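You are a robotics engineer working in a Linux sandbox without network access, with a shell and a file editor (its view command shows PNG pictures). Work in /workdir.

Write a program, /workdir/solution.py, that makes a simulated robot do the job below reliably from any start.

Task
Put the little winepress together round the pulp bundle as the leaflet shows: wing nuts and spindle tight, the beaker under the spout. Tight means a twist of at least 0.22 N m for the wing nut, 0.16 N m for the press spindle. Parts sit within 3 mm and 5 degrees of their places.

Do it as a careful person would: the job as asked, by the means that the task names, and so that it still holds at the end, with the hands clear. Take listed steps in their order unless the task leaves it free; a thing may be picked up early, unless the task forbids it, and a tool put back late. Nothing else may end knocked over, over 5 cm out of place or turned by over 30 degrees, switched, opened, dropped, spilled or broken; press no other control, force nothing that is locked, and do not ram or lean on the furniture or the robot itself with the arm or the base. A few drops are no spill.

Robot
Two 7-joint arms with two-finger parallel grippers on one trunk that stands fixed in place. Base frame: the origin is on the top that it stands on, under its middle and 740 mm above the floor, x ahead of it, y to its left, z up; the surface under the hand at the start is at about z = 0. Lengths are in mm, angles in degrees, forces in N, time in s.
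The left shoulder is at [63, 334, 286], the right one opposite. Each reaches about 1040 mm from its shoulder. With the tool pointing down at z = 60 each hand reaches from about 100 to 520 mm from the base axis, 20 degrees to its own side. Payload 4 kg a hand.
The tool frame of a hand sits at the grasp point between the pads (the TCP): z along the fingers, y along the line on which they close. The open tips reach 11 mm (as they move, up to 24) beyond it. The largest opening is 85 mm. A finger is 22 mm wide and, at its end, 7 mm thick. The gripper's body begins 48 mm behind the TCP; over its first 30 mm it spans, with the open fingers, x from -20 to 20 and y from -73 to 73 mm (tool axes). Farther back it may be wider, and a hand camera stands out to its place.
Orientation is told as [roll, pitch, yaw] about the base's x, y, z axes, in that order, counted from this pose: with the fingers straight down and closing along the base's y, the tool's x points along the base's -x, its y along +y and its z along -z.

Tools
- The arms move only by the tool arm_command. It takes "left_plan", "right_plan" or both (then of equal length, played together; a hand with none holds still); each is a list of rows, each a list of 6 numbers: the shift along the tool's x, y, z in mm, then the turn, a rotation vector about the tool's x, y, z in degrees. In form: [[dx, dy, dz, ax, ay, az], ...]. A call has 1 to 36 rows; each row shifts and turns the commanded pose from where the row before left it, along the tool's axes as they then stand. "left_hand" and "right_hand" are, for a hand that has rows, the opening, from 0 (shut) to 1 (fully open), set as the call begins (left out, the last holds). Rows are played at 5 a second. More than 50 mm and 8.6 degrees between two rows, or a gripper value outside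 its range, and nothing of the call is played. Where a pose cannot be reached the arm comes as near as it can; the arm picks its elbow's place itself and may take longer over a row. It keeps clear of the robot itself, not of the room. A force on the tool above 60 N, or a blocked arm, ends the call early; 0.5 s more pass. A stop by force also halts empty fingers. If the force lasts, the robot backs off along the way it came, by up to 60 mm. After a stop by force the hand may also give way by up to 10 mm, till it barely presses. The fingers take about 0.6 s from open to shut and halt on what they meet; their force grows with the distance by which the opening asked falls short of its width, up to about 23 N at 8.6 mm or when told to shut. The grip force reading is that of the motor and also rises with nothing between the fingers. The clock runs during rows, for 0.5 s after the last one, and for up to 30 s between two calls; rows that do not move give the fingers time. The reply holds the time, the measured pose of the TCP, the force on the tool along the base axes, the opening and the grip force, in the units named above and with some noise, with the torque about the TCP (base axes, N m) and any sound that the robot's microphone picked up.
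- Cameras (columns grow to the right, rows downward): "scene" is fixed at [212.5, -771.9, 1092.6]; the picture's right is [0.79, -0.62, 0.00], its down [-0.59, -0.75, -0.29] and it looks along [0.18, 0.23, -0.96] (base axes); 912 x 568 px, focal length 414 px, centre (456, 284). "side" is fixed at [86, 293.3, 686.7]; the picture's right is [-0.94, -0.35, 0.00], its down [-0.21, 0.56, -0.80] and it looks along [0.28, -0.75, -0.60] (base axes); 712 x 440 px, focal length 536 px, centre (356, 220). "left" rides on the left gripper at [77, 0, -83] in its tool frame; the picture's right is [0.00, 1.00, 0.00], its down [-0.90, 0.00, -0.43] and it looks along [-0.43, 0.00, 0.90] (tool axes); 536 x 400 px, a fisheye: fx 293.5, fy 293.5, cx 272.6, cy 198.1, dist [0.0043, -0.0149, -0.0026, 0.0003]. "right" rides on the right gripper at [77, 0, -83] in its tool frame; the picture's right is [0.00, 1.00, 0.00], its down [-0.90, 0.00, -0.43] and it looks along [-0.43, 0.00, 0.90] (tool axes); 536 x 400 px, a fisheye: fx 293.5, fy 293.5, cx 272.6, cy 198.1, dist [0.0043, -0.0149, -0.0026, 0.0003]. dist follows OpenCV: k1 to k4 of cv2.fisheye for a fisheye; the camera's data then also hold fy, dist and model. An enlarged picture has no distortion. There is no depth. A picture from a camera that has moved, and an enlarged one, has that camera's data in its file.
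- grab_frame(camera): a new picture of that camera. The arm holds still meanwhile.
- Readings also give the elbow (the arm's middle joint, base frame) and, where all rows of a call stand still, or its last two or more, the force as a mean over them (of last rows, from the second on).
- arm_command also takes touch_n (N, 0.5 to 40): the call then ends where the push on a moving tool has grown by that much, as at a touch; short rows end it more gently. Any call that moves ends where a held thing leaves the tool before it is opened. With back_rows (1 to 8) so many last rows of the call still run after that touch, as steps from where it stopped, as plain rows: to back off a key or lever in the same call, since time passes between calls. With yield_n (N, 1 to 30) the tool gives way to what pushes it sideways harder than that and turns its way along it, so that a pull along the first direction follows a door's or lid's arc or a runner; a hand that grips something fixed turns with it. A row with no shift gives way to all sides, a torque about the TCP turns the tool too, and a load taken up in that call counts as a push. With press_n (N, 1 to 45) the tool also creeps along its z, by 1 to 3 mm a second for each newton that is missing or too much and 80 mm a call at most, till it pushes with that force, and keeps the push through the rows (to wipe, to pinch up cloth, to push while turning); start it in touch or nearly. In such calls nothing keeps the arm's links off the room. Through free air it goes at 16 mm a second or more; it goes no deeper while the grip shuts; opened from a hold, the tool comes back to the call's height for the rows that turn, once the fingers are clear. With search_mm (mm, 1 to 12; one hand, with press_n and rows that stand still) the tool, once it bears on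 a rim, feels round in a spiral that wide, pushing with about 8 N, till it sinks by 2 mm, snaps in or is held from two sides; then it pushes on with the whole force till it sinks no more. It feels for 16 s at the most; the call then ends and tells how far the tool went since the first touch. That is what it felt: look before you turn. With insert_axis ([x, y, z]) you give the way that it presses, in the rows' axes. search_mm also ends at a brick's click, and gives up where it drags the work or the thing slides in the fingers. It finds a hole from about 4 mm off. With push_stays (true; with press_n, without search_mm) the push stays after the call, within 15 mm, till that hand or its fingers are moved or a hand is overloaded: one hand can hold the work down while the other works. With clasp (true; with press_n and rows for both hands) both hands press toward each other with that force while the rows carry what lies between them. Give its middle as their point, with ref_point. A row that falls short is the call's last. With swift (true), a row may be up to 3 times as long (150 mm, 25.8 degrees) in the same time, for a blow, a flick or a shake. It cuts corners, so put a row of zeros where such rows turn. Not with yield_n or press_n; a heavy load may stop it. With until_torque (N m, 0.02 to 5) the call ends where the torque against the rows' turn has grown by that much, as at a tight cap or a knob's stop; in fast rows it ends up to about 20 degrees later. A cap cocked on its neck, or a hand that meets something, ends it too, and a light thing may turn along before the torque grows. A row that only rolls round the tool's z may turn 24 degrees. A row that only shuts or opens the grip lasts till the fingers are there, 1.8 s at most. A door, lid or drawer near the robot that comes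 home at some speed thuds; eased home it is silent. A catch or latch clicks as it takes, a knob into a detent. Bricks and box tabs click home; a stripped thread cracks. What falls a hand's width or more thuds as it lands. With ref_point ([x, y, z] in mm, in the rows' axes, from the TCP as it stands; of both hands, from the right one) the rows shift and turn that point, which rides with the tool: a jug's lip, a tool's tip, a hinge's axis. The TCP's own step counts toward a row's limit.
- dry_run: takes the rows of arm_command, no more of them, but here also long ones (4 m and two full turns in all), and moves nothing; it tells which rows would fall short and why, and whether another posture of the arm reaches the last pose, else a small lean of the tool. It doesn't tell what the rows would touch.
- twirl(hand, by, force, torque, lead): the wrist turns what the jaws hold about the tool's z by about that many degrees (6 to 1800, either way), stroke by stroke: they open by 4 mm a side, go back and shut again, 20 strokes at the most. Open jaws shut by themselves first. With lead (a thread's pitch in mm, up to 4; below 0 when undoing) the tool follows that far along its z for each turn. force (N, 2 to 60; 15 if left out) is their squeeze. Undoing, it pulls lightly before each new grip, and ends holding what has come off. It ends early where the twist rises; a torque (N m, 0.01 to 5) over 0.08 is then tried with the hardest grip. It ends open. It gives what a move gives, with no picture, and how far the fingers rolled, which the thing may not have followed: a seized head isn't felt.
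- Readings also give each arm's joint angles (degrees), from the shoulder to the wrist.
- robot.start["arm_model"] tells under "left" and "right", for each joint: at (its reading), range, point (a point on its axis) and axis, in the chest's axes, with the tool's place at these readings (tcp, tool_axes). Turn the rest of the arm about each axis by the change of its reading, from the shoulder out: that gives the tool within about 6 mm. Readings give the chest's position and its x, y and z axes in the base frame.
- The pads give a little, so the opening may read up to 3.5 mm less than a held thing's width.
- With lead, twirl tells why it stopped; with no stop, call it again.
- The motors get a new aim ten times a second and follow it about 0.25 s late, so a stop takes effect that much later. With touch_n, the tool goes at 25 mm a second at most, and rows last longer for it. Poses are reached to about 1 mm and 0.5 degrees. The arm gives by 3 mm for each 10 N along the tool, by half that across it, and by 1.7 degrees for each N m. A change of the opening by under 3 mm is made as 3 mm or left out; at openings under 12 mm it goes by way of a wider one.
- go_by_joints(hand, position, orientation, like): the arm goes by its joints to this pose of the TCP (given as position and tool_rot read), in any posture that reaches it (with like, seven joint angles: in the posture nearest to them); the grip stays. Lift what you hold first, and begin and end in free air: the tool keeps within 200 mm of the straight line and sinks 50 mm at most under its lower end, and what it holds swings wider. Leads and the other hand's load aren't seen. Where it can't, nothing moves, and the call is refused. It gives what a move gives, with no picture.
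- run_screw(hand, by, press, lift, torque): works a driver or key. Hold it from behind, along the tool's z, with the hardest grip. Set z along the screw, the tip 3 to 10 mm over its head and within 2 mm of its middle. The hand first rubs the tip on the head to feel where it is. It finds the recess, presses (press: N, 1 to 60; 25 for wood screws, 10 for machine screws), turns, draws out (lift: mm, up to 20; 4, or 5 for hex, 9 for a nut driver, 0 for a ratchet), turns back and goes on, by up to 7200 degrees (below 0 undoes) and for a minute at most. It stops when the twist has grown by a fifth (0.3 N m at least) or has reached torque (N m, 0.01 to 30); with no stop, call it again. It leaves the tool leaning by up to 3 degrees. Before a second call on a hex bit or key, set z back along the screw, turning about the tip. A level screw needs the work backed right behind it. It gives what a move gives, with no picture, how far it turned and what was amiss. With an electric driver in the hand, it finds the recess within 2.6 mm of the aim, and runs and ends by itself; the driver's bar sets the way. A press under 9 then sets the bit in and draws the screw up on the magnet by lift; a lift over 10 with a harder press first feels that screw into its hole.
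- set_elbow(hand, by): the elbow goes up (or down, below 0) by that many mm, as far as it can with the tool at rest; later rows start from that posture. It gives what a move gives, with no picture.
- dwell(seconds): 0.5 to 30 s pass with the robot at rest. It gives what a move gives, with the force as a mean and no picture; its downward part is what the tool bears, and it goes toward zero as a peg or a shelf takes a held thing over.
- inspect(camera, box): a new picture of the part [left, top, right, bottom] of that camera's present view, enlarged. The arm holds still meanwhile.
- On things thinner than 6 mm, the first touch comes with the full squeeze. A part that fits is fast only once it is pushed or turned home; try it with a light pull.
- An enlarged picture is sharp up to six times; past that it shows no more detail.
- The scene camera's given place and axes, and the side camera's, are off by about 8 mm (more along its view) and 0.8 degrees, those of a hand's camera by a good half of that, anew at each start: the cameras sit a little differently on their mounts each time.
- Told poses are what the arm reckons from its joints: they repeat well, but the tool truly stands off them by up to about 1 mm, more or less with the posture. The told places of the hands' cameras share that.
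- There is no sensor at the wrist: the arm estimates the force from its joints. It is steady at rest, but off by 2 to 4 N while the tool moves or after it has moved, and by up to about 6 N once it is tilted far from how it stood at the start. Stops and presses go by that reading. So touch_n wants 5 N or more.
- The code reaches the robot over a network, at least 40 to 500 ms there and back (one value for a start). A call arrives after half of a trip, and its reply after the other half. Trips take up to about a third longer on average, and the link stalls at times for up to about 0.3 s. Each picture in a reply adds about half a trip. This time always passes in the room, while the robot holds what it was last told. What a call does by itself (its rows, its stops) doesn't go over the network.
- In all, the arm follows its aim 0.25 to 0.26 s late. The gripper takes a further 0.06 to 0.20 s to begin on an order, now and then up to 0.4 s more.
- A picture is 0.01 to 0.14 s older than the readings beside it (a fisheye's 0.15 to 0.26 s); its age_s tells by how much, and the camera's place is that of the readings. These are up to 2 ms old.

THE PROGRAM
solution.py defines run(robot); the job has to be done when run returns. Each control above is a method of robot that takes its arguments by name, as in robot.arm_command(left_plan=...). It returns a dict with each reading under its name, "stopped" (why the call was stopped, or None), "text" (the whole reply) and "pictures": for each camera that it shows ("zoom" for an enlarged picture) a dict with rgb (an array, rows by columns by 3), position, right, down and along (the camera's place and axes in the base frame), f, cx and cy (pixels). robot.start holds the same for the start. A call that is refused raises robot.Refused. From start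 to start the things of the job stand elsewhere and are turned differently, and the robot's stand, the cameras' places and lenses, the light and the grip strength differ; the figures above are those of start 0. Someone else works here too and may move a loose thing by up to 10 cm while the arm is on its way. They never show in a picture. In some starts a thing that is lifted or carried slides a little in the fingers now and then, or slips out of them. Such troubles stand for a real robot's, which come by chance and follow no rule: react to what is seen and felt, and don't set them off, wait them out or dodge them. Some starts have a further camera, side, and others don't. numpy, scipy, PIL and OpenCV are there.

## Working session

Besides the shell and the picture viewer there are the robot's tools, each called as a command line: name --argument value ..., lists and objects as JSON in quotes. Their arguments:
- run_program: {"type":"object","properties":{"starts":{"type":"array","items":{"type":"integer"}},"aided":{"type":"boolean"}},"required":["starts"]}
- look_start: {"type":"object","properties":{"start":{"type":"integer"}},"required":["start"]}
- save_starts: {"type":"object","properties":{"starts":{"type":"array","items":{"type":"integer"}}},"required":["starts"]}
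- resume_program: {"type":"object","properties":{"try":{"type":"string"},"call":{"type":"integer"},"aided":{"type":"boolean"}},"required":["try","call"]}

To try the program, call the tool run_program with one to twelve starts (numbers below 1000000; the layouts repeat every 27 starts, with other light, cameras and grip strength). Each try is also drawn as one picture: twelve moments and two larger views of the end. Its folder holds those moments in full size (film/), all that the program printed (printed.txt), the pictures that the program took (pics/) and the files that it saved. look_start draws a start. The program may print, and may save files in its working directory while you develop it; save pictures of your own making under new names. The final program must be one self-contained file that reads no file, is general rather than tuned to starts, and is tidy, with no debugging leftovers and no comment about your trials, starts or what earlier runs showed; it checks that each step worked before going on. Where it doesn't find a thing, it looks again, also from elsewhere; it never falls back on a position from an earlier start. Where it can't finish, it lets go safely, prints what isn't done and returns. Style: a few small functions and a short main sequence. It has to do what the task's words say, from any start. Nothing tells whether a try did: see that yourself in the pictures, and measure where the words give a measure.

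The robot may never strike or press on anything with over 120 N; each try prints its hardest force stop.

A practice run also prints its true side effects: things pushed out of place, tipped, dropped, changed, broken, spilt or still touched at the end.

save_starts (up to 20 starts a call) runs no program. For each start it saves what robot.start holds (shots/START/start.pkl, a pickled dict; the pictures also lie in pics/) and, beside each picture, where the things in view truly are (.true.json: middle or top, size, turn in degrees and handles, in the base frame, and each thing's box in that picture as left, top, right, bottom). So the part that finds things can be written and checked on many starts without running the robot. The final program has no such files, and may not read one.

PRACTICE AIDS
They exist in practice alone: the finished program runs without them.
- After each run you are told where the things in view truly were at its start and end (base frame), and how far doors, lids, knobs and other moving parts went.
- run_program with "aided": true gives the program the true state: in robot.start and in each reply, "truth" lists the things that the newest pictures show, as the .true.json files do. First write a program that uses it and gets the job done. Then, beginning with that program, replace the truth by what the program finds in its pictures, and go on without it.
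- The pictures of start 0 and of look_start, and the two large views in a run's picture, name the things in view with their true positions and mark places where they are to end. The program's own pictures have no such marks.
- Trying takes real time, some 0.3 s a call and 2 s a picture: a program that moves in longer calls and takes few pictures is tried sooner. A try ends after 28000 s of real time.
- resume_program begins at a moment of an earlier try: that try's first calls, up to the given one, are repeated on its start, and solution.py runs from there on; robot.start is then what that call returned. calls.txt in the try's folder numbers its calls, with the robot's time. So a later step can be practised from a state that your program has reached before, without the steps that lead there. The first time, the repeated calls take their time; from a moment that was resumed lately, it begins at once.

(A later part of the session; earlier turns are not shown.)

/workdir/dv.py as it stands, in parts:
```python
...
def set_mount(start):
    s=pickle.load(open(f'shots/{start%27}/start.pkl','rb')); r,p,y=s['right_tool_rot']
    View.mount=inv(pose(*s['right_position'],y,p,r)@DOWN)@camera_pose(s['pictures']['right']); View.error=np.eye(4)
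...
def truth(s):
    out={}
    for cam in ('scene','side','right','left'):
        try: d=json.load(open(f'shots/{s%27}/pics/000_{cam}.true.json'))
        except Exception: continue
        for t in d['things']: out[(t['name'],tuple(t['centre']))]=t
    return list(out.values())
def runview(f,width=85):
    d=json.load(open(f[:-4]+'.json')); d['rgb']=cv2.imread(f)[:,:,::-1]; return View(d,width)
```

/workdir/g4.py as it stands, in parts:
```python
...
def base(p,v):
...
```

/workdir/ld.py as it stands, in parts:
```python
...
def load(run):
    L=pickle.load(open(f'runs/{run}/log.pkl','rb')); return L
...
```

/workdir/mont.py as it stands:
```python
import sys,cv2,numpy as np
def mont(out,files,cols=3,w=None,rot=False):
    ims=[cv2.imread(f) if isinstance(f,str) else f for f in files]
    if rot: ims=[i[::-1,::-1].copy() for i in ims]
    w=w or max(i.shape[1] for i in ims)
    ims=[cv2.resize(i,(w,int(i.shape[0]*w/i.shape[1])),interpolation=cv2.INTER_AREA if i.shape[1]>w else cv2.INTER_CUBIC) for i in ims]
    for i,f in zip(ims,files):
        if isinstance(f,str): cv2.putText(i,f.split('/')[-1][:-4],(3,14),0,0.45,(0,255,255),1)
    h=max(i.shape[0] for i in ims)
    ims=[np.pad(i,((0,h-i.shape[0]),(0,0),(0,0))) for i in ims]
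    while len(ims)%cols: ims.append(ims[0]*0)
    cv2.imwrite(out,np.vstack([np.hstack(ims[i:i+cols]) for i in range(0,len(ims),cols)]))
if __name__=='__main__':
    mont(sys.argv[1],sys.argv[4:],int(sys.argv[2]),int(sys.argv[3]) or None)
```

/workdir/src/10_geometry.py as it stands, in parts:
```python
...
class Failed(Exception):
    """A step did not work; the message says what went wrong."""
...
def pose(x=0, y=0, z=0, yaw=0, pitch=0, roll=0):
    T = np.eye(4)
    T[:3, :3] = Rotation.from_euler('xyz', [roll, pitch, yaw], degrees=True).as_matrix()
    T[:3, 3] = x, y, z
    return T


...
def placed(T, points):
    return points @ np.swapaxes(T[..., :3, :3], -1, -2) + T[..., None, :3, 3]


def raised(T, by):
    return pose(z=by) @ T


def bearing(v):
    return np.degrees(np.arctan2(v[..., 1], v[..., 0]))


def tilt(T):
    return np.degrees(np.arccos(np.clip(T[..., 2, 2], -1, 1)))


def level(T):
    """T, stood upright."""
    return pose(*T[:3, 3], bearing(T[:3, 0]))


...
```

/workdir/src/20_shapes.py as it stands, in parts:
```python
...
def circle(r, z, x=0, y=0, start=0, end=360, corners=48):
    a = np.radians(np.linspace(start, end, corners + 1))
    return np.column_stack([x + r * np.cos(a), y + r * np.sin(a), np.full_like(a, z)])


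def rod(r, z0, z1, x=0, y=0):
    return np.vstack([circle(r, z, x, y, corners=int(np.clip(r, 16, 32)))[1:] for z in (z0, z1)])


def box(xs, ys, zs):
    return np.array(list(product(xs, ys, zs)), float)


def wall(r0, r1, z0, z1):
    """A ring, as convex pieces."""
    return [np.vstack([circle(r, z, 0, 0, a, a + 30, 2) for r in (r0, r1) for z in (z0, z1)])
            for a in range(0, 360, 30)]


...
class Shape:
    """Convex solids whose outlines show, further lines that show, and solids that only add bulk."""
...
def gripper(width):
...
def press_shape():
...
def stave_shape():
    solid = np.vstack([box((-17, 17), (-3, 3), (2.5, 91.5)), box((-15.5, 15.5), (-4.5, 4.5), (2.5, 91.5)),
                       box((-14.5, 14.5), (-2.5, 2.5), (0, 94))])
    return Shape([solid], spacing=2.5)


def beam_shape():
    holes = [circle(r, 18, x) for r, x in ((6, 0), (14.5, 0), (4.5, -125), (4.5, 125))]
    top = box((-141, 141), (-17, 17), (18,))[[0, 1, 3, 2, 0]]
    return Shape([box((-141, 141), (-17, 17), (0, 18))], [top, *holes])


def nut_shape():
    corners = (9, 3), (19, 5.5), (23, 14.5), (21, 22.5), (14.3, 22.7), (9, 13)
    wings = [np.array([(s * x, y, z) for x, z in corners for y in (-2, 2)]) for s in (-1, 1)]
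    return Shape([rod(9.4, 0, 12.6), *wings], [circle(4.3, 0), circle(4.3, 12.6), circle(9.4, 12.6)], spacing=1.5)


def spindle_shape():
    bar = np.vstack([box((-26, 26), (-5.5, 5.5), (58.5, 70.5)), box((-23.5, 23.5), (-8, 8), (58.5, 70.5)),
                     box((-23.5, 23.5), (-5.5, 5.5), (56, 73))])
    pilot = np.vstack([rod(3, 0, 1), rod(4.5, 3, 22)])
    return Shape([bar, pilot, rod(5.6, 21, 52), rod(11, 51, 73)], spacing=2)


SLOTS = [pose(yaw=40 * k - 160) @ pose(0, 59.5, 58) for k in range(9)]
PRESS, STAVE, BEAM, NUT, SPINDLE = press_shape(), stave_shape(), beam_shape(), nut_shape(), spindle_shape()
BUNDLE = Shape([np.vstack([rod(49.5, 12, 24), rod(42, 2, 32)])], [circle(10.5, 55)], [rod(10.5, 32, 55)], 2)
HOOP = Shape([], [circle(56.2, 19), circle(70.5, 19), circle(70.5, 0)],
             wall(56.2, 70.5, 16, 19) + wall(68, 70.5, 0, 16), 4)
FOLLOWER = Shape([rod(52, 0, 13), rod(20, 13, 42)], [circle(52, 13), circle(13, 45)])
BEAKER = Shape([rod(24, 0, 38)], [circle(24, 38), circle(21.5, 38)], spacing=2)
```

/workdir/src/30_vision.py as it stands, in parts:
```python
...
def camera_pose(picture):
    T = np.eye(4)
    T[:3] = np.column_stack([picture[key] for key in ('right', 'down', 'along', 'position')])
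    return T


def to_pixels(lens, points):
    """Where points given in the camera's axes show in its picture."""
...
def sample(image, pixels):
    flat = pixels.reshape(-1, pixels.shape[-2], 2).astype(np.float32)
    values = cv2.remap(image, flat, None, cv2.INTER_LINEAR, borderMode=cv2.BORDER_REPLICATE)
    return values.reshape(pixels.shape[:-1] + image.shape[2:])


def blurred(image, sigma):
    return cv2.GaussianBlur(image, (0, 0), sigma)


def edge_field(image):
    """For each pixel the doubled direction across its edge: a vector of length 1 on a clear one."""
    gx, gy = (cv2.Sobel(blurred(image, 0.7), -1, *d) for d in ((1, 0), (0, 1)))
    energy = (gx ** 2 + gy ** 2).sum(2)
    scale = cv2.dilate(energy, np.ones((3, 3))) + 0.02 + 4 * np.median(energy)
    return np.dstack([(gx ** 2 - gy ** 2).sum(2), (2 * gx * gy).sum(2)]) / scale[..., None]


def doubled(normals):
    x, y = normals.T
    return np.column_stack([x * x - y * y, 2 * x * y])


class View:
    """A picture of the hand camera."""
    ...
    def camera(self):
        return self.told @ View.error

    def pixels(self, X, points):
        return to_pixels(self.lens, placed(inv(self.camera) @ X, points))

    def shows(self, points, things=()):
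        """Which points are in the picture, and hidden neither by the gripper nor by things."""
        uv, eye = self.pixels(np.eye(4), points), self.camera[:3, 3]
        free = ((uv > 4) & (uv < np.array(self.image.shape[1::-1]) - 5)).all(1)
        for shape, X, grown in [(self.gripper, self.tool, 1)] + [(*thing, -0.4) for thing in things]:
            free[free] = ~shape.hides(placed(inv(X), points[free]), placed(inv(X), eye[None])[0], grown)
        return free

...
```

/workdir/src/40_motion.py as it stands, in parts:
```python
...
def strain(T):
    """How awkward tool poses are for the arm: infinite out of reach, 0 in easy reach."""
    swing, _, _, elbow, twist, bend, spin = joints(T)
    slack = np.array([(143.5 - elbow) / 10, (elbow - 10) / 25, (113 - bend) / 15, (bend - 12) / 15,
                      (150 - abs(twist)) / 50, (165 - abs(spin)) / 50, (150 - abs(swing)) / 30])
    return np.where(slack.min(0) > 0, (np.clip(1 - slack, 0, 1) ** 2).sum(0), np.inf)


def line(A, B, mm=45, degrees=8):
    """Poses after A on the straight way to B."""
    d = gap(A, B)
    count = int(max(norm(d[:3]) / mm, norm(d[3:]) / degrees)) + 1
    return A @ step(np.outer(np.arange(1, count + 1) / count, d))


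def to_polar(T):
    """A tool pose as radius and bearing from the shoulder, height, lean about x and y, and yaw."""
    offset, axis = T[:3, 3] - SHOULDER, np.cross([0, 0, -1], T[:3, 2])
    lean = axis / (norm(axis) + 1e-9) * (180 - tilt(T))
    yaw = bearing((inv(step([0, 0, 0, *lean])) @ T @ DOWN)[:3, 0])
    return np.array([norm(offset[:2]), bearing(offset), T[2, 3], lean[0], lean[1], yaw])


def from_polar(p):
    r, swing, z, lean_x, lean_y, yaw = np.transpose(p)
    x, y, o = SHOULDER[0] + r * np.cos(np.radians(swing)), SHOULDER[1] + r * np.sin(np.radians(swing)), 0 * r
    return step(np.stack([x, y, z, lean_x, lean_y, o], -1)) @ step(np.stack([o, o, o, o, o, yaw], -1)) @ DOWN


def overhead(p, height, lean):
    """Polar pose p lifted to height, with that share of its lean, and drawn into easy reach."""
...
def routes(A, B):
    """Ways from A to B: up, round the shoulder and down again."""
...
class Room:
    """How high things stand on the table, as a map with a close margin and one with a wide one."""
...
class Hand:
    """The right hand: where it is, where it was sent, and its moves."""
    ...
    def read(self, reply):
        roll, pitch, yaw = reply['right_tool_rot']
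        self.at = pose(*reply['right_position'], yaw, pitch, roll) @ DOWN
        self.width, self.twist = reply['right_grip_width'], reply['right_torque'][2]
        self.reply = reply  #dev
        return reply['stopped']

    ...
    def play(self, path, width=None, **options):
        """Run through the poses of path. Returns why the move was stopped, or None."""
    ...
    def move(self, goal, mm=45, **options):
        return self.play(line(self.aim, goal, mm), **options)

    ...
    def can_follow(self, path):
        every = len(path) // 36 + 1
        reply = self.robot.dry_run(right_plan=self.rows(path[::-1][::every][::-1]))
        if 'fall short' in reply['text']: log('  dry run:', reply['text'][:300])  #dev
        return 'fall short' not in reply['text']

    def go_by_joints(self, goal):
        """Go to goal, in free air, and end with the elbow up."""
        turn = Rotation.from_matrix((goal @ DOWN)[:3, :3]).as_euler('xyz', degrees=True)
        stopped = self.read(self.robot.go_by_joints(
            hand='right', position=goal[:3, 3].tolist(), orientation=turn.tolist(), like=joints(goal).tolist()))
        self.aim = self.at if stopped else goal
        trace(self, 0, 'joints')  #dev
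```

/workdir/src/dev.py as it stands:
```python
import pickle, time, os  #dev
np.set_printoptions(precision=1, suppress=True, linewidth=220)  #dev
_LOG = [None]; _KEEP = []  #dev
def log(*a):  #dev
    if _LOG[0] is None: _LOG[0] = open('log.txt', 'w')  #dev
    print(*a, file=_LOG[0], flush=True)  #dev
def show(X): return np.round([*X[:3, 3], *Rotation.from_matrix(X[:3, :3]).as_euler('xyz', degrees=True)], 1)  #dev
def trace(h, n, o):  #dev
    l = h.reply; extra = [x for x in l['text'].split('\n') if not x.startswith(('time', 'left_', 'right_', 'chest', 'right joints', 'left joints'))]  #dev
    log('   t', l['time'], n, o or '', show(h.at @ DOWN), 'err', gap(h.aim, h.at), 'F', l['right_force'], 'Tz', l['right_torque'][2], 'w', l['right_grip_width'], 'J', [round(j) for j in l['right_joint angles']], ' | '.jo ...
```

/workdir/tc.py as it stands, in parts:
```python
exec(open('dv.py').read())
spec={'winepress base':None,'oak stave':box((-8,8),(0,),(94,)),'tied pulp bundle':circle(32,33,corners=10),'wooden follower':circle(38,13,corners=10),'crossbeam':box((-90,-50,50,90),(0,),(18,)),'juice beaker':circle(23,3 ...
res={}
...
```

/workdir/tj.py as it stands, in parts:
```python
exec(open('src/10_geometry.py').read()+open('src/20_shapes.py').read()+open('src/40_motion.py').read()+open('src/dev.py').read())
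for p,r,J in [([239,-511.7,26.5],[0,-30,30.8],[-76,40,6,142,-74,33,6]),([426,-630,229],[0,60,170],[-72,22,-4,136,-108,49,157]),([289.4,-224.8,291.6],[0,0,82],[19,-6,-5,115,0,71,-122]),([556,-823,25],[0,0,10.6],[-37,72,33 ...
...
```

View /workdir/my/m1.png

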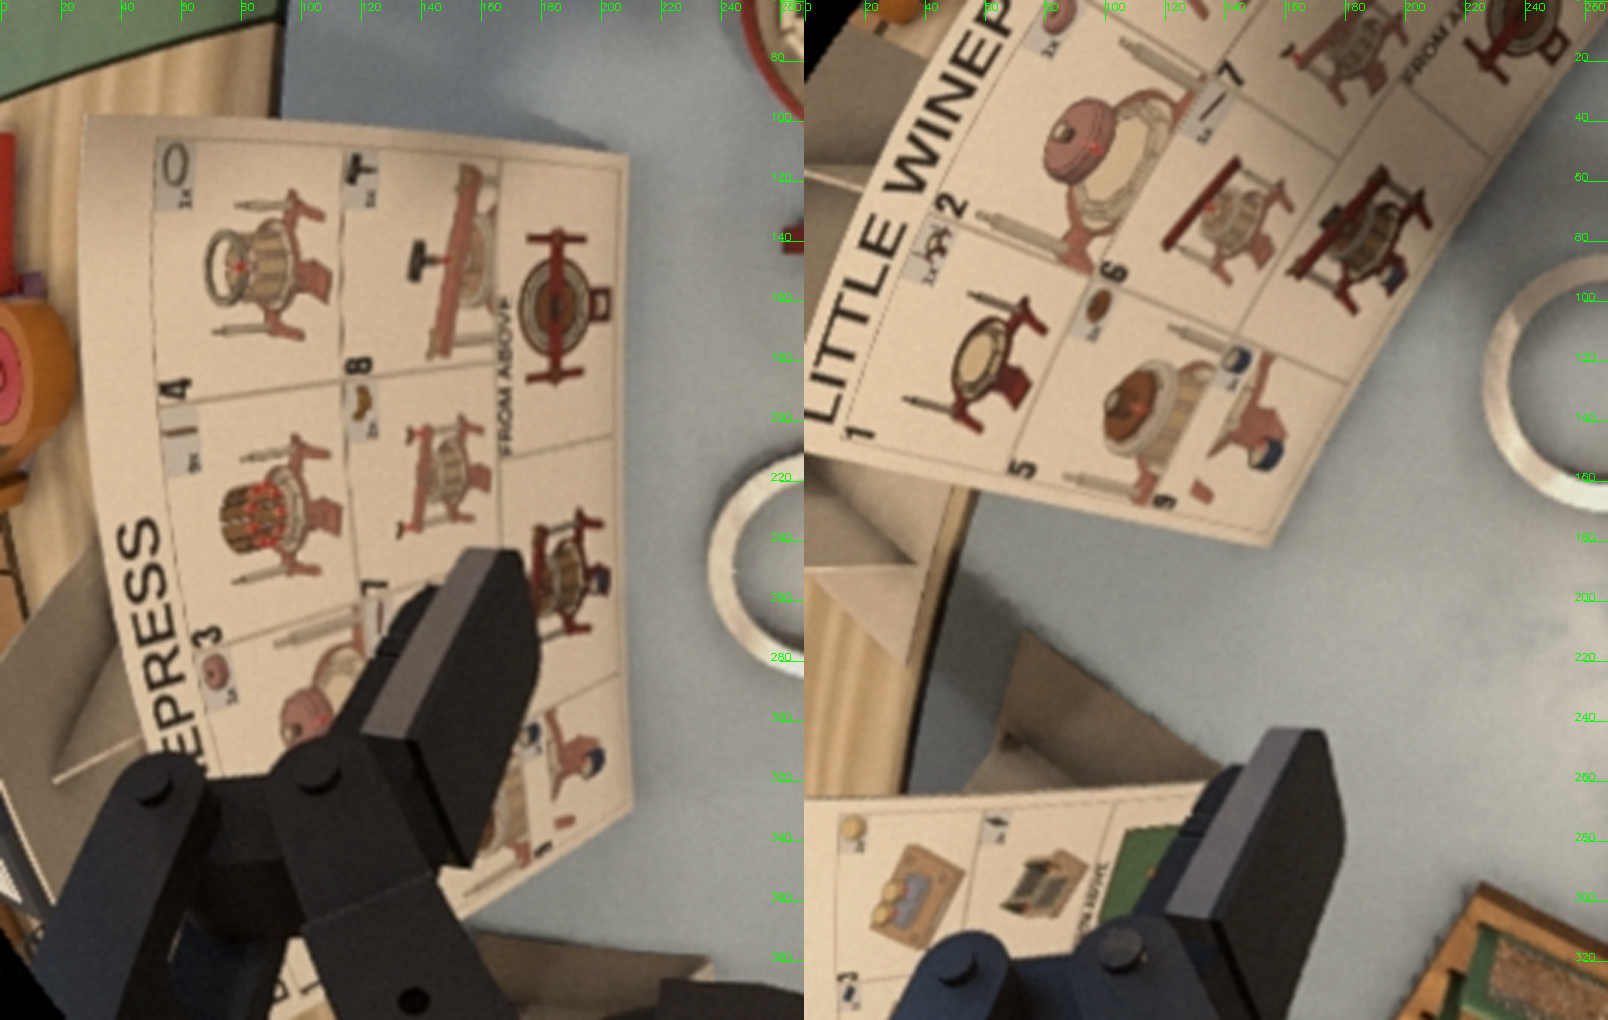

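```bash
cd /workdir; cat > te.py <<'E'
exec(open('dv.py').read())
set_mount(19)
a=runview('runs/006_start19/pics/023_right.png'); b=runview('runs/006_start19/pics/026_right.png')
def res(p):
    x,y,yaw,W,L,ang,z,t=p
    X=pose(x,y,z,yaw,-ang)
    P=lambda v,q: v.pixels(X,np.array([q],float))[0]
    return np.r_[P(a,(0,-W/2,0))-(209,111.5),P(a,(0,W/2,0))-(210.5,328.5),P(a,(L,-W/2,0))-(28,98),P(b,(0,W/2,0))-(155.5,181.5),P(b,(t,W/2,0))-(0,150.5),z/3]
r=least_squares(res,[520,-200,0,340,300,55,0,250]); print(r.x,r.fun)
E
python3 te.py
```

```text
[ 559.8 -233.    -2.5  420.8  304.    60.1    2.1  289.8] [-0.2  0.3  0.1 -1.5  0.  -0.2 -0.5  1.1  0.  -0.1  0.7]
```

```bash
cd /workdir; python3 - <<'E'
import re
s=open('src/20_shapes.py').read()
a=s.index('def spindle_shape'); 
s=s[:a]+'''def spindle_shape():
    bar = np.vstack([box((-28, 28), (-4, 4), (59, 69)), box((-24, 24), (-8, 8), (59, 69)),
                     box((-24, 24), (-4, 4), (55, 73)), box((-26.8, 26.8), (-6.8, 6.8), (56.5, 71.5))])
    pilot = np.vstack([rod(3, 0, 1), rod(5, 3, 22)])
    return Shape([bar, pilot, rod(6.4, 21, 52), rod(10.5, 52, 73)], spacing=2)


def leaflet_shape():
    sheet = np.array([(149, 210, 257), (0, 210, 0), (0, -210, 0), (149, -210, 257)])
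    return Shape([], [sheet], [np.vstack([sheet, box((240,), (-210, 210), (0,))])], 10)


SLOTS = [pose(yaw=40 * k - 160) @ pose(0, 59.5, 58) for k in range(9)]
PRESS, STAVE, BEAM, NUT, SPINDLE = press_shape(), stave_shape(), beam_shape(), nut_shape(), spindle_shape()
BUNDLE = Shape([np.vstack([rod(49.5, 12, 24), rod(42, 2, 32)])], [circle(10.5, 55)], [rod(10.5, 32, 55)], 2)
HOOP = Shape([], [circle(56.2, 19), circle(70.5, 19), circle(70.5, 0)],
             wall(56.2, 70.5, 16, 19) + wall(68, 70.5, 0, 16), 4)
FOLLOWER = Shape([rod(52, 0, 13), rod(20, 13, 42)], [circle(52, 13), circle(13, 45)])
BEAKER = Shape([rod(24, 0, 38)], [circle(24, 38), circle(21.5, 38)], spacing=2)
BLOCK = Shape([box((-27.7, 27.7), (-27.7, 27.7), (0, 30))], [circle(7.8, 30)])
RACK = Shape([box((-79, 79), (-65, 65), (0, 20))], spacing=5)
SAUCER = Shape([rod(55, 0, 6)])
LEAFLET = leaflet_shape()
TRUNK = Shape([], bulk=[rod(70, 0, 900), rod(55, 0, 330, 60, -330), rod(55, 0, 330, 60, 330)])
'''
open('src/20_shapes.py','w').write(s)
E
cat > src/35_parts.py <<'E'


# ---------------------------------------------------------------- the parts, and finding them

class Kind:
    """A kind of part.

    tint is its hue, saturation and brightness against the table, each with its scatter, and spots
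    are points that show it. It looks the same after a turn by period (0: by any). rests are the
    ways in which it can lie. Each pinch is a point between the pads, the yaw of the line on which
    they close, the width there, how far the fingertips go below that point and how far they may lean.
    """

    def __init__(self, name, shape, tint, spots, period=0, rests=(np.eye(4),), pinches=(), count=1):
        self.name, self.shape, self.tint, self.spots = name, shape, np.array(tint), np.array(spots, float)
        self.period, self.rests, self.pinches, self.count = period, rests, pinches, count
        self.middle = (shape.skin.min(0) + shape.skin.max(0)) / 2
        self.radius = norm(shape.skin - self.middle, axis=1).max()

    def pivot(self, X):
        """The middle of such a part at X, with the table's axes."""
        return pose(*placed(X, self.middle[None])[0])

    def likeness(self, colours):
        """How much colours (logarithms, against the table) look like this kind: 0 to 1."""
        red, green, blue = np.moveaxis(colours, -1, 0)
        hue = np.degrees(np.arctan2(blue - green, red - green))
        offsets = np.stack([(hue - self.tint[0, 0] + 180) % 360 - 180,
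                            np.hypot(red - green, blue - green) - self.tint[1, 0],
                            (red + green + blue) / 3 - self.tint[2, 0]], -1)
        return np.exp(-0.5 * ((offsets / self.tint[:, 1]) ** 2).sum(-1)).astype(np.float32)

    def stances(self):
        """The poses in which such a part can rest with its middle over the origin."""
        for rest in self.rests:
            rest = pose(*-self.pivot(rest)[:2, 3]) @ rest
            period = self.period if tilt(rest) < 45 else 360
            for yaw in np.linspace(0, period, int(np.radians(period) * self.radius / 5) + 1, endpoint=False):
                yield pose(yaw=yaw) @ rest


ANY = (0, 1000)
RED, OAK = ((-13, 12), (0.8, 0.4), ANY), ((-50, 12), (0.55, 0.3), ANY)
KINDS = {kind.name: kind for kind in (
    Kind('base', PRESS, RED, circle(89, 70, corners=12), 360),
    Kind('leaflet', LEAFLET, ((-45, 25), (0.25, 0.2), (0.3, 0.5)), box((2, 25), range(-200, 201, 50), (0,)) @ [[1, 0, 1.73], [0, 1, 0], [0, 0, 0]], 360),
    Kind('beam', BEAM, RED, box((-135, -90, -40, 40, 90, 135), (-10, 10), (18,)), 180),
    Kind('hoop', HOOP, (ANY, (0.1, 0.3), ANY), circle(63, 19, corners=12)),
    Kind('follower', FOLLOWER, ((-41, 12), (0.55, 0.3), (-0.7, 0.5)), circle(40, 13, corners=12)),
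    Kind('bundle', BUNDLE, ((-8, 18), (0.33, 0.2), ANY), circle(32, 32, corners=12)),
    Kind('saucer', SAUCER, ((-45, 25), (0.2, 0.15), (0.3, 0.4)), circle(48, 6, corners=12)),
    Kind('rack', RACK, OAK, box((-70, -26, 26, 70), (-60, -24, 24, 60), (20,)), 180),
    Kind('stave', STAVE, OAK, box((-12, 0, 12), (0,), (94,)), 180, (pose(z=5),), count=9),
    Kind('block', BLOCK, OAK, box((-20, 20), (-20, 20), (30,)), 90),
    Kind('beaker', BEAKER, ((105, 45), (0.2, 0.15), (-0.4, 0.5)), circle(22, 34, corners=12)),
    Kind('spindle', SPINDLE, (ANY, (0.15, 0.25), (-1.1, 0.35)), box((-22, -11, 0, 11, 22), (0,), (65,)), 180,
         (pose(z=5, roll=85), pose(z=8))),
    Kind('nut', NUT, ((-68, 12), (0.8, 0.4), ANY), [(-17, 0, 14), (0, 0, 6), (17, 0, 14)], 180,
         (pose(z=9.4, roll=90),), count=2),
)}


class Chart:
    """The table as seen from straight above, put together from several views."""

    cell = 3
    grid = np.stack(np.meshgrid(np.arange(-90, 750, cell), np.arange(-1030, 362, cell), [0.0]), -1)[:, :, 0]

    def __init__(self, views, things):
        self.views, self.things = views, things
        self.layer = lru_cache(None)(self.draw_layer)
        self.table = np.zeros(3)
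        self.table = np.median(self.draw_layer(0)[40:-40, 40:-40, 2:].reshape(-1, 3), axis=0)

    def draw_layer(self, z):
        """The edge field and the colours in the plane at height z."""
        total, weight = 0, 0
        coarse = self.grid[2::4, 2::4] + (0, 0, z)
        for view in self.views:
            image = sample(blurred(view.image, 0.6), view.pixels(pose(z=z), self.grid)) - self.table.astype(np.float32)
            seen = view.shows(coarse.reshape(-1, 3), self.things).reshape(coarse.shape[:2])
            seen = seen * (400 / norm(coarse - view.camera[:3, 3], axis=2)) ** 4
            seen = cv2.resize(cv2.erode(seen, np.ones((2, 2))), image.shape[1::-1])[..., None]
            total, weight = total + np.dstack([edge_field(image), image]) * seen, weight + seen
        return (total / (weight + 1e-3)).astype(np.float32)

    def matches(self, kind, count):
        """The poses at which the chart looks most like a part of that kind."""
        def at(maps, point):
            x, y = np.round(point[:2] / self.cell).astype(int)
            return np.roll(maps(6 * round(point[2] / 6)), (-y, -x), (0, 1))

        tints = lru_cache(None)(lambda z: kind.likeness(self.layer(z)[..., 2:]))
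        edges = lru_cache(None)(lambda z: blurred(self.layer(z)[..., :2], 0.7))
        stances, scores = list(kind.stances()), []
        for X in stances:
            points, ways = kind.shape.outline(placed(inv(X), np.array([[0, 0, 600]]))[0])
            points, ways = placed(X, points), ways @ X[:3, :3].T
            use = np.flatnonzero((abs(ways[:, 2]) < 0.5) & (points[:, 2] < 105))
            use = use[::len(use) // 40 + 1]
            outline = sum(at(edges, p) @ d for p, d in zip(points[use], -doubled(ways[use, :2]).astype(np.float32)))
            scores.append(outline / len(use) * sum(at(tints, p) for p in placed(X, kind.spots)) / len(kind.spots))
        best, which, found = np.max(scores, 0), np.argmax(scores, 0), []
        for _ in range(count):
            cell = np.unravel_index(best.argmax(), best.shape)
            found.append((pose(*self.grid[cell]) @ stances[which[cell]], float(best[cell])))
            cv2.circle(best, (int(cell[1]), int(cell[0])), 6, 0, -1)
        return found
E
cat > td.py <<'E'
exec(open('dv.py').read())
import sys
s=int(sys.argv[1]); set_mount(s)
vs=[runview(f) for f in sorted(glob.glob(f'runs/006_start{s}/pics/0[1-9]*right.png'))]
t=time.time(); C=Chart(vs,[(TRUNK,np.eye(4))]); print(C.table,time.time()-t)
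names=dict(base='winepress base',stave='oak stave',bundle='tied pulp bundle',hoop='steel hoop',follower='wooden follower',beam='crossbeam',beaker='juice beaker',nut='wing nut')
for k in KINDS.values():
    t=time.time(); m=C.matches(k,k.count+2); print(k.name,round(time.time()-t,1),[(*show(k.pivot(X))[:2].round().astype(int).tolist(),round(q,2)) for X,q in m], [t['centre'][:2] for t in truth(s) if t['name']==names.get(k.name)])
ims=[np.clip(np.exp(C.layer(z)[...,2:]+C.table)-25,0,255).astype(np.uint8)[:,:,::-1] for z in (0,18,72,96)]
cv2.imwrite('my/m1.png',cv2.resize(np.hstack(ims),None,fx=1.5,fy=1.5))
E
python3 td.py 19
```

```text
[5.1 5.1 5. ] 0.67734694480896
base 4.4 [(363, -514, 0.34), (402, -493, 0.32), (402, -538, 0.32)] [[366.0, -515.0]]
leaflet 3.3 [(681, -244, 0.29), (681, -223, 0.28), (654, -556, 0.26)] []
beam 1.1 [(435, -838, 0.39), (435, -817, 0.32), (432, -865, 0.32)] [[440.0, -836.0]]
hoop 0.0 [(435, -205, 0.44), (252, -892, 0.33), (423, -190, 0.32)] [[438.0, -201.0]]
follower 0.6 [(249, -901, 0.37), (252, -883, 0.11), (348, 350, 0.1)] [[256.0, -902.0]]
bundle 1.5 [(105, -526, 0.28), (249, -898, 0.19), (108, -544, 0.15)] [[111.0, -526.0]]
saucer 0.0 [(249, -766, 0.35), (429, -517, 0.13), (723, -67, 0.12)] []
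rack 0.4 [(225, -241, 0.3), (282, 161, 0.21), (216, -220, 0.14)] []
stave 0.7 [(384, 344, 0.34), (291, 221, 0.3), (384, 314, 0.29), (285, 176, 0.27), (270, 83, 0.26), (312, 86, 0.26), (291, 152, 0.26), (192, -175, 0.26), (384, 290, 0.26), (249, 152, 0.25), (312, 341, 0.25)] [[192.0, -171.0], [177.0, -220.0], [161.0, -270.0], [238.0, -185.0], [223.0, -235.0], [207.0, -284.0], [284.0, -200.0], [268.0, -249.0], [253.0, -299.0]]
block 0.1 [(378, 329, 0.21), (360, -880, 0.21), (273, -202, 0.17)] []
beaker 0.5 [(171, -658, 0.19), (297, -820, 0.07), (159, -673, 0.07)] [[173.0, -663.0]]
spindle 1.4 [(465, -976, 0.23), (357, -877, 0.22), (480, -991, 0.2)] []
nut 0.2 [(570, -583, 0.2), (90, -841, 0.17), (72, -844, 0.05), (342, 161, 0.05)] [[96.0, -843.0]]
```

View /workdir/my/m1.png

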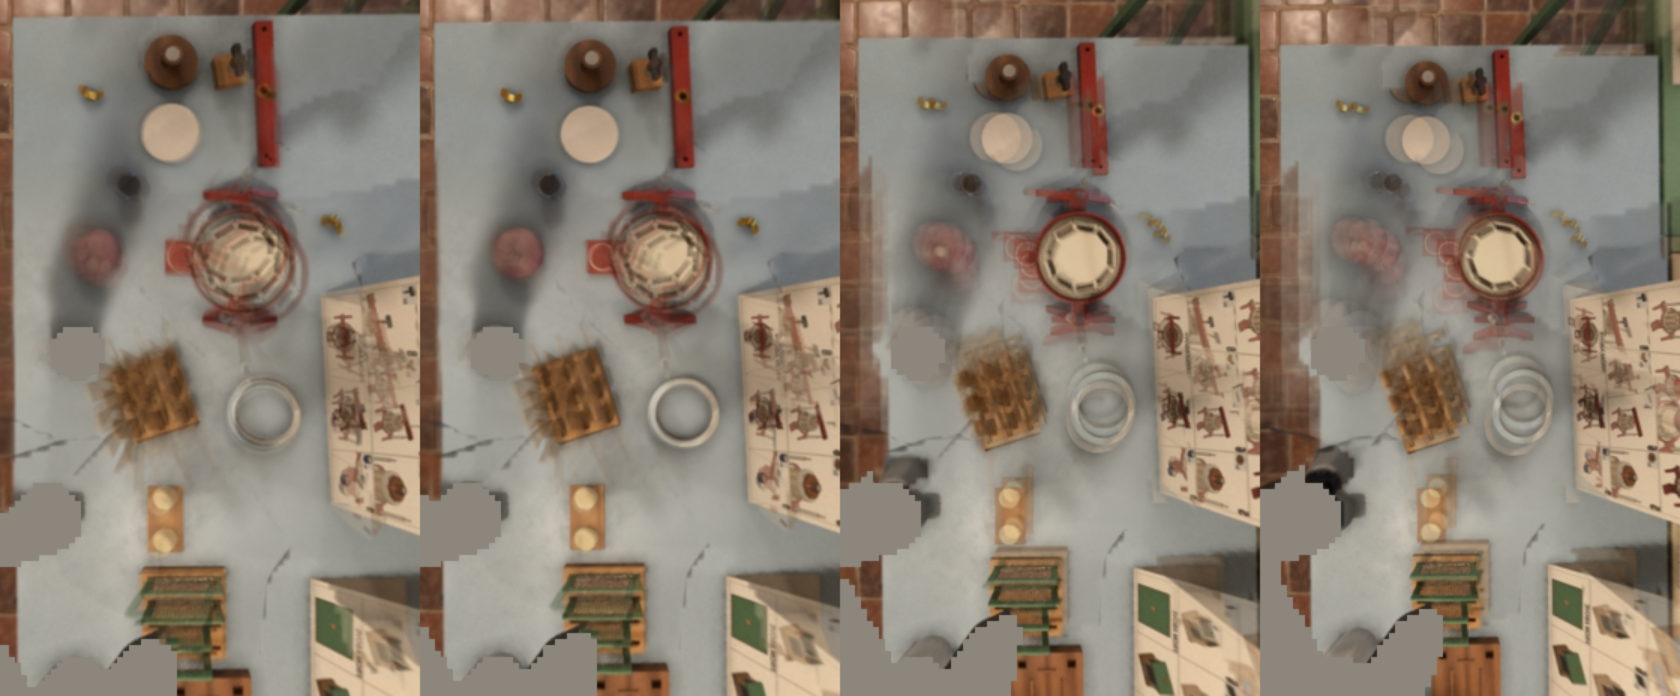

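```bash
cd /workdir; grep -n "park" -A16 lib1.py | head -60; python3 - <<'E'
import pickle,numpy as np
for s in range(27):
    d=pickle.load(open(f'shots/{s}/start.pkl','rb'))
    print(s,np.round(d['left_position']).astype(int),np.round(d['left_joint angles']).astype(int),np.round(d['right_position']).astype(int),np.round(d['right_joint angles']).astype(int),d['right_tool_rot'][2])
E
```

```text
0 [536 -90 286] [ 37  51 -16  32  13  98 134] [ 381 -498  354] [   0    7   32   91   -4   83 -148] 0.0
1 [456 -60 391] [ 45  36   2  39  -1 104 136] [ 411 -474  350] [  20   12   52   90   -9   83 -147] -0.1
2 [370 -71 358] [ 41  29 -21  61  10  92 121] [ 456 -512  363] [  10   21   53   78  -16   89 -139] 0.0
3 [458 -49 392] [ 45  35   3  42  -2 103 138] [ 361 -513  376] [  -5    5   30   89   -2   87 -145] 0.0
4 [455 -66 391] [ 46  37   4  38  -2 105 136] [ 348 -522  370] [ -15    4   21   91   -2   85 -144] 0.0
5 [460 -15 390] [ 42  31   2  49  -1 100 140] [ 417 -518  349] [   0   14   37   85   -8   84 -143] -0.1
6 [458 -42 363] [ 46  33   7  50  -4  97 139] [ 411 -577  310] [ -18   17   23   86   -7   78 -138] 0.0
7 [458 -48 392] [ 45  35   3  42  -2 103 138] [ 406 -504  292] [   3   13   38   97   -8   73 -144] 0.0
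8 [457 -49 392] [ 45  35   3  42  -2 103 138] [ 451 -547  283] [  -7   22   32   87  -12   75 -139] 0.1
9 [544 -10 302] [ 28  42 -19  47  12  92 139] [ 421 -621  307] [ -25   22   21   80   -8   79 -134] 0.1
10 [543 -22 290] [ 31  43 -12  47   8  91 140] [ 380 -499  387] [   0    6   32   86   -3   89 -148] 0.0
11 [456 -59 391] [ 46  36   4  40  -2 104 137] [ 403 -490  292] [   5   12   38   98   -8   72 -146] -0.1
12 [542 -32 305] [ 38  43   3  42  -2  94 144] [ 375 -393  335] [104 -41  67 101  37  96 142] 0.0
13 [542 -38 311] [ 34  45 -10  39   7  96 140] [ 485 -591  287] [ -14   28   30   76  -14   80 -136] 0.0
14 [543 -20 294] [ 29  43 -19  46  13  92 138] [ 413 -471  358] [  20   12   53   88   -9   85 -147] -0.1
15 [454 -80 314] [ 47  37   3  53  -2  90 135] [ 416 -489  373] [  12   12   46   84   -9   88 -146] 0.0
16 [459 -22 384] [ 36  32 -12  49   6  99 135] [ 435 -517  346] [   1   16   38   83  -10   84 -143] 0.0
17 [539 -70 313] [ 36  49 -16  31  12 101 136] [ 394 -426  379] [  53   12   85   90  -12   89 -147] 0.0
18 [536 -86 288] [ 36  51 -21  33  16  98 133] [ 434 -576  307] [ -14   20   27   84   -9   78 -138] 0.1
19 [453 -78 330] [ 46  37   0  50   0  93 134] [ 372 -467  351] [  -1    4   25   95   -2   82 -154] -0.1
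20 [459 -29 389] [ 45  33   8  46  -4 101 140] [ 423 -462  337] [  20   13   51   90  -10   81 -148] 0.0
21 [455 -70 384] [ 49  37  10  39  -6 104 138] [ 418 -626  289] [ -31   22   14   82   -5   76 -136] 0.0
22 [459 -36 382] [ 45  33   6  47  -3 100 139] [ 400 -483  288] [  14   12   48  100  -10   72 -144] -0.3
23 [456 -59 391] [ 46  36   4  40  -2 104 137] [ 404 -479  306] [  13   12   45   97   -9   75 -146] -0.2
24 [543 -13 302] [ 31  42 -12  46   8  92 141] [ 390 -492  322] [   0    8   31   95   -4   77 -148] 0.0
25 [539 -68 315] [ 36  49 -16  31  12 101 136] [ 414 -471  386] [  24   12   59   83  -11   90 -146] 0.0
26 [540  66 292] [ 17  36 -24  61  14  85 142] [ 357 -289  368] [112 -31  66  99  28  94 133] 0.1
```

```bash
cd /workdir; cat lib1.py | cut -c1-220 | head -90; grep -n "left" t1.py g*.py lib0.py | cut -c1-240 | head
```

```text
import numpy as np, pickle, cv2
from scipy.spatial.transform import Rotation as Rot
np.set_printoptions(precision=2,suppress=True,linewidth=200)
R0 = np.diag([-1.,1,-1])
def rot(ax,a): return Rot.from_euler(ax,a,degrees=True).as_matrix()
def rotm(rpy): return rot('xyz',rpy) @ R0
def tip(w): return 24.3-57*(1-np.cos(np.arcsin(-0.099+w/114)))
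LOG=open('log.txt','w')
def log(*a): print(*a,file=LOG,flush=True)
class H:
    def __init__(s,robot,h='right'):
        s.r=robot;s.h=h;s.last=robot.start
        if h+'_position' not in s.last: s.last=robot.dwell(seconds=0.5)
    @property
    def p(s): return np.array(s.last[s.h+'_position'])
    @property
    def R(s): return rotm(s.last[s.h+'_tool_rot'])
    def rep(s,tag):
        l=s.last;h=s.h
        extra=[x for x in l['text'].split('\n') if not any(x.startswith(k) for k in ('time','left_','right_','chest','right joints','left joints'))]
        log(tag,'t',l['time'],s.p,l[h+'_tool_rot'],'F',l[h+'_force'],'T',l[h+'_torque'],'w',l[h+'_grip_width'],l[h+'_grip_force'],'J',[round(j) for j in l[h+'_joint angles']],l['stopped'] or '',*extra)
    def rows(s,rows,tag='',w=None,**k):
        if w is not None: k[s.h+'_hand']=w/85
        rows=[[float(x) for x in r] for r in rows]
        for i in range(0,len(rows),36):
            s.last=s.r.arm_command(**{s.h+'_plan':rows[i:i+36]},**k)
            if s.last['stopped']: break
        s.rep(tag)
    def go(s,p,R=None,mm=40,dg=7,tag='go',**k):
        R=s.R if R is None else R; d=np.array(p,float)-s.p; rv=Rot.from_matrix(s.R.T@R).as_rotvec()
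        n=int(max(1,np.ceil(np.linalg.norm(d)/mm),np.ceil(np.degrees(np.linalg.norm(rv))/dg)))
        s.rows([[*((s.R@Rot.from_rotvec(rv*i/n).as_matrix()).T@d/n),*np.degrees(rv/n)] for i in range(n)],tag,**k)
    def fine(s,p,R,n=2,**k):
        s.go(p,R,**k)
        for i in range(n):
            if np.linalg.norm(s.p-p)>0.3: s.go(p,R,tag=' fine')
    def grip(s,w): s.rows([[0]*6],'grip',w)
    def up(s,z,**k): s.go([*s.p[:2],z],**k)
    def dwell(s,t=0.5): s.last=s.r.dwell(seconds=t); s.rep('dwell')
    def pic(s,box=(150,90,395,335)): return s.r.inspect(camera='right',box=list(box))
    def far(s,cam,P,rad):
        c=s.cams[cam]; d=np.array(P)-c['position']; z=d@c['along']; u=c['f']*(d@c['right'])/z+c['cx']; v=c['f']*(d@c['down'])/z+c['cy']; h=rad*c['f']/z
        s.r.inspect(camera=cam,box=[int(u-h*1.6),int(v-h),int(u+h*1.6),int(v+h)])
    cams={'side':dict(position=np.array([86,293.3,686.7]),right=[-0.9371,-0.3491,0],down=[-0.2078,0.5578,-0.8036],along=[0.2805,-0.753,-0.5952],f=536.3,cx=356,cy=220)}
BY=-87.1
def B(x,y,z): return rot('z',BY)@[x,y,z]+[436.5,-508.5,0]
def D(yaw,pitch=0): return rotm([0,pitch,yaw])
Z=np.array([0,0,1.])
def hv(az): return np.array([np.cos(np.radians(az)),np.sin(np.radians(az)),0])
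def LEAN(camaz,L):
    # camera toward camaz; body leaning toward camaz by L (negative: away)
    a=hv(camaz); s,c=np.sin(np.radians(L)),np.cos(np.radians(L))
    z=-(s*a+c*Z); x=c*a-s*Z
    return np.column_stack([x,np.cross(z,x),z])
lib0.py:17:        s.p={h:np.array(robot.start[h+'_position']) for h in ('left','right')}
lib0.py:18:        s.e={h:np.array(robot.start[h+'_tool_rot'],float) for h in ('left','right')}
```

```bash
cd /workdir; python3 - <<'E'
s=open('src/35_parts.py').read()
a=s.index('class Kind'); b=s.index('class Chart')
s=s[:a]+'''class Kind:
    """A kind of part.

    tint is its hue, saturation and brightness against the table, each with its scatter, and spots
    are points that show it. It looks the same after a turn by period (0: by any). rests are the
    ways in which it can lie, give or take slack in mm and degrees. Each pinch is a frame between
    the pads with its y along their closing, the width there, how far the fingertips go below it,
    and how far they may lean.
    """

    def __init__(self, name, shape, tint, spots, period=0, pinches=(), rests=(np.eye(4),), slack=0.4, count=1):
        self.name, self.shape, self.tint, self.spots = name, shape, np.array(tint), np.array(spots, float)
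        self.period, self.pinches, self.rests, self.slack, self.count = period, pinches, rests, slack, count
        self.middle = (shape.skin.min(0) + shape.skin.max(0)) / 2
        self.radius = norm(shape.skin - self.middle, axis=1).max()

    def pivot(self, X):
        """The middle of such a part at X, with the table's axes."""
        return pose(*placed(X, self.middle[None])[0])

    def likeness(self, colours):
        """How much colours (logarithms, against the table) look like this kind: 0 to 1."""
        red, green, blue = np.moveaxis(colours, -1, 0)
        hue = np.degrees(np.arctan2(blue - green, red - green))
        offsets = np.stack([(hue - self.tint[0, 0] + 180) % 360 - 180,
                            np.hypot(red - green, blue - green) - self.tint[1, 0],
                            (red + green + blue) / 3 - self.tint[2, 0]], -1)
        return np.exp(-0.5 * ((offsets / self.tint[:, 1]) ** 2).sum(-1)).astype(np.float32)

    def stances(self):
        """The poses in which such a part can rest with its middle over the origin."""
        for rest in self.rests:
            rest = pose(*-self.pivot(rest)[:2, 3]) @ rest
            period = self.period if tilt(rest) < 45 else 360
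            for yaw in np.linspace(0, period, int(np.radians(period) * self.radius / 6) + 1, endpoint=False):
                yield pose(yaw=yaw) @ rest

    def fit(self, X, views, others, reach, slack=None):
        """The pose of such a part that lies within about reach of X, and how well it matches."""
        slack = slack or self.slack
        turn = np.degrees(reach / self.radius) if self.period or tilt(X) > 45 else 0
        return fit(self.shape, X, views, (reach, reach, slack, slack, slack, turn), others, self.pivot(X))


def all_round(frame, *pinch, by=15, over=180):
    return [(pose(yaw=yaw) @ frame, *pinch) for yaw in range(0, over, by)]


ANY = (0, 1000)
RED, OAK = ((-13, 12), (0.8, 0.4), ANY), ((-50, 12), (0.55, 0.3), ANY)
KINDS = {kind.name: kind for kind in (
    Kind('base', PRESS, RED, circle(89, 70, corners=12), 360),
    Kind('leaflet', LEAFLET, ((-45, 25), (0.25, 0.2), (0.3, 0.5)), box((10,), range(-200, 201, 25), (17,)), 360),
    Kind('beam', BEAM, RED, box((-135, -90, -40, 40, 90, 135), (-10, 10), (18,)), 180, [(pose(z=10), 34, 7, 30)]),
    Kind('hoop', HOOP, (ANY, (0.1, 0.3), ANY), circle(63, 19, corners=12), 0,
         all_round(pose(0, 63, 14), 15, 4, 20, over=360)),
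    Kind('follower', FOLLOWER, ((-41, 12), (0.55, 0.3), (-0.7, 0.5)), circle(40, 13, corners=12), 0,
         all_round(pose(z=34), 40, 8, 40)),
    Kind('bundle', BUNDLE, ((-8, 18), (0.33, 0.2), ANY), circle(32, 32, corners=12), 0,
         all_round(pose(z=47), 20.5, 8, 40), (pose(z=4),), 3),
    Kind('saucer', SAUCER, ((-45, 25), (0.2, 0.15), (0.3, 0.4)), circle(48, 6, corners=12)),
    Kind('rack', RACK, OAK, box((-70, -26, 26, 70), (-60, -24, 24, 60), (20,)), 180),
    Kind('stave', STAVE, OAK, box((-12, 0, 12), (0,), (10, 47, 84)), 180, [(pose(z=84), 9, 10, 45)],
         (pose(z=4.5, roll=90),), 1, count=9),
    Kind('block', BLOCK, OAK, box((-20, 20), (-20, 20), (30,)), 90),
    Kind('beaker', BEAKER, ((105, 45), (0.2, 0.15), (-0.4, 0.5)), circle(22, 34, corners=12), 0,
         all_round(pose(z=30), 48, 6, 45) + all_round(pose(0, 22.7, 32), 3, 6, 30, over=360)),
    Kind('spindle', SPINDLE, (ANY, (0.15, 0.25), (-1.1, 0.35)), box((-22, -11, 0, 11, 22), (0,), (65,)), 180,
         [(pose(z=64, yaw=90), 56, 8, 50)], (pose(z=5, roll=85), pose(z=8)), 3),
    Kind('nut', NUT, ((-68, 12), (0.8, 0.4), ANY), [(-17, 0, 14), (0, 0, 6), (17, 0, 14)], 180,
         [(pose(z=14.5, yaw=90), 46, 7.5, 45)], (pose(z=9.4, roll=90),), 2, count=2),
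)}
POCKETS = [pose(x, y, 5) for x in (-52, 0, 52) for y in (-48, 0, 48)]


class Part:
    def __init__(self, kind, X):
        self.kind, self.X, self.done = kind, X, False

    @property
    def skin(self):
        return placed(self.X, self.kind.shape.skin)


'''+s[b:]
open('src/35_parts.py','w').write(s)
E
cat > src/50_bench.py <<'E'


# ---------------------------------------------------------------- looking and travelling

def lookout(swing):
    """A high pose from which the hand camera sees a wide strip of the table."""
    return pose(*SHOULDER[:2], yaw=swing) @ pose(380, 0, 400, 90, 15) @ DOWN


class Bench:
    """The hand, and what is known of the things on the table."""

    def __init__(self, robot):
        self.robot, self.hand = robot, Hand(robot)
        self.lens = robot.start['pictures']['right']
        View.mount, View.error = inv(self.hand.at) @ camera_pose(self.lens), np.eye(4)
        self.parts, self.table = [], 0
        self.held, self.hold = None, None  # the part in the fingers, and its pose in the tool's frame

    def all(self, name):
        return [part for part in self.parts if part.kind.name == name]

    def things(self, *but):
        return [(TRUNK, np.eye(4))] + [(part.kind.shape, part.X) for part in self.parts if part not in but]

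    def near(self, X, reach, *but):
        """The things that may hide something at X."""
        return [(shape, Y) for shape, Y in self.things(*but)[1:]
                if norm(placed(Y, shape.skin)[:, :2] - X[:2, 3], axis=1).min() < reach]

    def look(self, points=None):
        """A new picture: enlarged round the points, if they take up a small part of it."""
        size = np.array(self.lens['rgb'].shape[1::-1])
        uv = to_pixels(self.lens, placed(inv(self.hand.at @ View.mount), points)) if points is not None else [0 * size, size]
        low, high = np.clip([np.min(uv, 0) - 20, np.max(uv, 0) + 20], 0, size)
        half = max(50, *(high - low) / 2)
        if half > 180:
            reply = self.robot.grab_frame(camera='right')
        else:
            middle = np.clip((low + high) / 2, half, size - half)
            reply = self.robot.inspect(camera='right', box=[int(n) for n in (*middle - half, *middle + half)])
        return View(next(iter(reply['pictures'].values())), self.hand.width)

    def travel(self, goal, width=None):
        """Take the hand and what it holds to goal, clear of all things."""
        hand, room = self.hand, Room(self.things(self.held))
        points = np.vstack([gripper(round(w)).skin for w in (hand.width, width or hand.width)]
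                           + ([placed(self.hold, self.held.kind.shape.skin)] if self.held else []))
        for attempt in range(2):
            cost, path = min(((room.cost(path, points), path) for path in routes(hand.aim, goal)), key=lambda way: way[0])
            log('  travel', show(goal @ DOWN), 'cost', cost, len(path), 'top', path[:, 2, 3].max().round())  #dev
            if cost < np.inf and hand.can_follow(path):
                stopped = hand.play([*path[1:], goal], width)
                if stopped:
                    raise Failed(stopped)
                if norm(gap(hand.at, goal)) < 4:
                    return
            if not attempt:
                self.unfold(goal)
        raise Failed('the arm has no way there')

    def unfold(self, goal):
        """Rise, and take an easy posture high above goal."""
        self.hand.move(raised(self.hand.aim, max(0, 380 - self.hand.aim[2, 3])))
        self.hand.go_by_joints(from_polar(overhead(to_polar(goal), 400, 0)))

    def park_left(self):
        """Take the left arm out of the way."""
        x, y, z = self.robot.start['left_position']
        corners = [T @ DOWN for T in (pose(x, y, z), pose(460, y, 420), pose(380, 330, 450, 30), pose(150, 680, 450, 100))]
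        path = np.concatenate([corners[:1]] + [line(A, B) for A, B in zip(corners, corners[1:])])
        self.robot.arm_command(left_plan=gap(path[:-1], path[1:]).tolist())

    def overview(self):
        """Wide pictures of the whole table."""
        swings, views = [-75, -48, -21, 6, 33, 60], []
        for swing in swings if bearing(self.hand.aim[:3, 3] - SHOULDER) < 0 else swings[::-1]:
            self.travel(lookout(swing), None if self.held else 85)
            views.append(self.look())
        return views

    def find(self, kind, chart, count=1, hints=()):
        """The parts of a kind that a chart shows best, or that stand at the hinted poses."""
        found, taken = [], [part.kind.pivot(part.X)[:3, 3] for part in self.parts]
        for X in [*hints, *(X for X, _ in chart.matches(kind, min(count, 2) + 3))]:
            X, others = X if len(found) < len(hints) else raised(X, self.table), self.near(X, 150)
            views = sorted(chart.views, key=lambda view: -view.shows(placed(X, kind.shape.skin[::5]), others).mean()
                           + norm(view.camera[:3, 3] - X[:3, 3]) / 1000)[:3]
            X, quality = kind.fit(X, views, others, 3)
            found.append((quality * chart.likeness(kind, X), X))
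            log('  candidate', kind.name, show(X), round(quality, 2), round(found[-1][0], 2))  #dev
        parts = []
        for quality, X in sorted(found, key=lambda match: -match[0]):
            middle = kind.pivot(X)[:3, 3]
            if quality > 0.05 and len(parts) < count and all(norm(middle - other) > 18 for other in taken):
                parts.append(Part(kind, X))
                taken.append(middle)
        return parts

    def calibrate(self, base):
        """Look at the press from several sides, to learn its place and how the camera sits."""
        views, fits = [], []
        swing = bearing(base.X[:3, 3] - SHOULDER)
        for yaw, height in ((90, 260), (150, 330), (215, 260), (30, 330), (-35, 260)):
            T = pose(*base.X[:2, 3], height, swing + yaw) @ pose(-45, 0, 0, 0, 10) @ DOWN
            if strain(T) < 1.5:
                self.travel(T)
                views.append(self.look(placed(base.X, np.vstack([circle(95, 70), circle(30, 4, 0, -116)]))))
                fits.append(fit(PRESS, fits[-1] if fits else base.X, views[-1:], (4, 4, 3, 0.5, 0.5, 1.5))[0])
        base.X, misfit = calibrate(views, fits, level(base.X))
        log('calibrated', len(views), show(base.X), round(misfit, 2), gap(np.eye(4), View.error).round(2).tolist())  #dev
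        if misfit > 0.8:
            raise Failed('the pictures of the base do not agree')
        self.table = base.X[2, 3]
E
python3 - <<'E'
s=open('/workdir/src/35_parts.py').read()
s=s.replace('''    def matches(self, kind, count):''','''    def likeness(self, kind, X):
        """How well the colours at a pose suit a kind of part."""
        colours = [sample(self.layer(6 * round(p[2] / 6)), (p[None, :2] - self.grid[0, 0, :2]) / self.cell)[0, 2:]
                   for p in placed(X, kind.spots)]
        return kind.likeness(np.array(colours)).mean()

    def matches(self, kind, count):''')
open('/workdir/src/35_parts.py','w').write(s)
E
cat > build.py <<'E'
import glob,sys,re
# build.py [final] | build.py testfile
parts=[open(f).read() for f in sorted(glob.glob('src/[0-9]*.py'))]
src=''.join(parts)
if sys.argv[1:]==['final']:
    src=''.join(l for l in src.splitlines(True) if '#dev' not in l)
else:
    src+='\n\n'+open('src/dev.py').read()+''.join('\n\n'+open(f).read() for f in sys.argv[1:])
open('solution.py','w').write(src); compile(src,'solution.py','exec'); print(len(src.splitlines()),'lines')
E
cat > x1.py <<'E'
def run(robot):
    _LOG[0]=None
    b=Bench(robot); b.park_left(); b.hand.go_by_joints(lookout(-21))
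    vs=b.overview(); t=time.time()
    chart=Chart(vs,b.things())
    b.parts+=b.find(KINDS['base'],chart); b.parts+=b.find(KINDS['leaflet'],chart); log('cpu',time.time()-t)
    b.calibrate(b.all('base')[0])
E
sed -i 's/\[1-4\]\*/[0-9]*/' dv.py; python3 build.py x1.py
```

```text
821 lines
```

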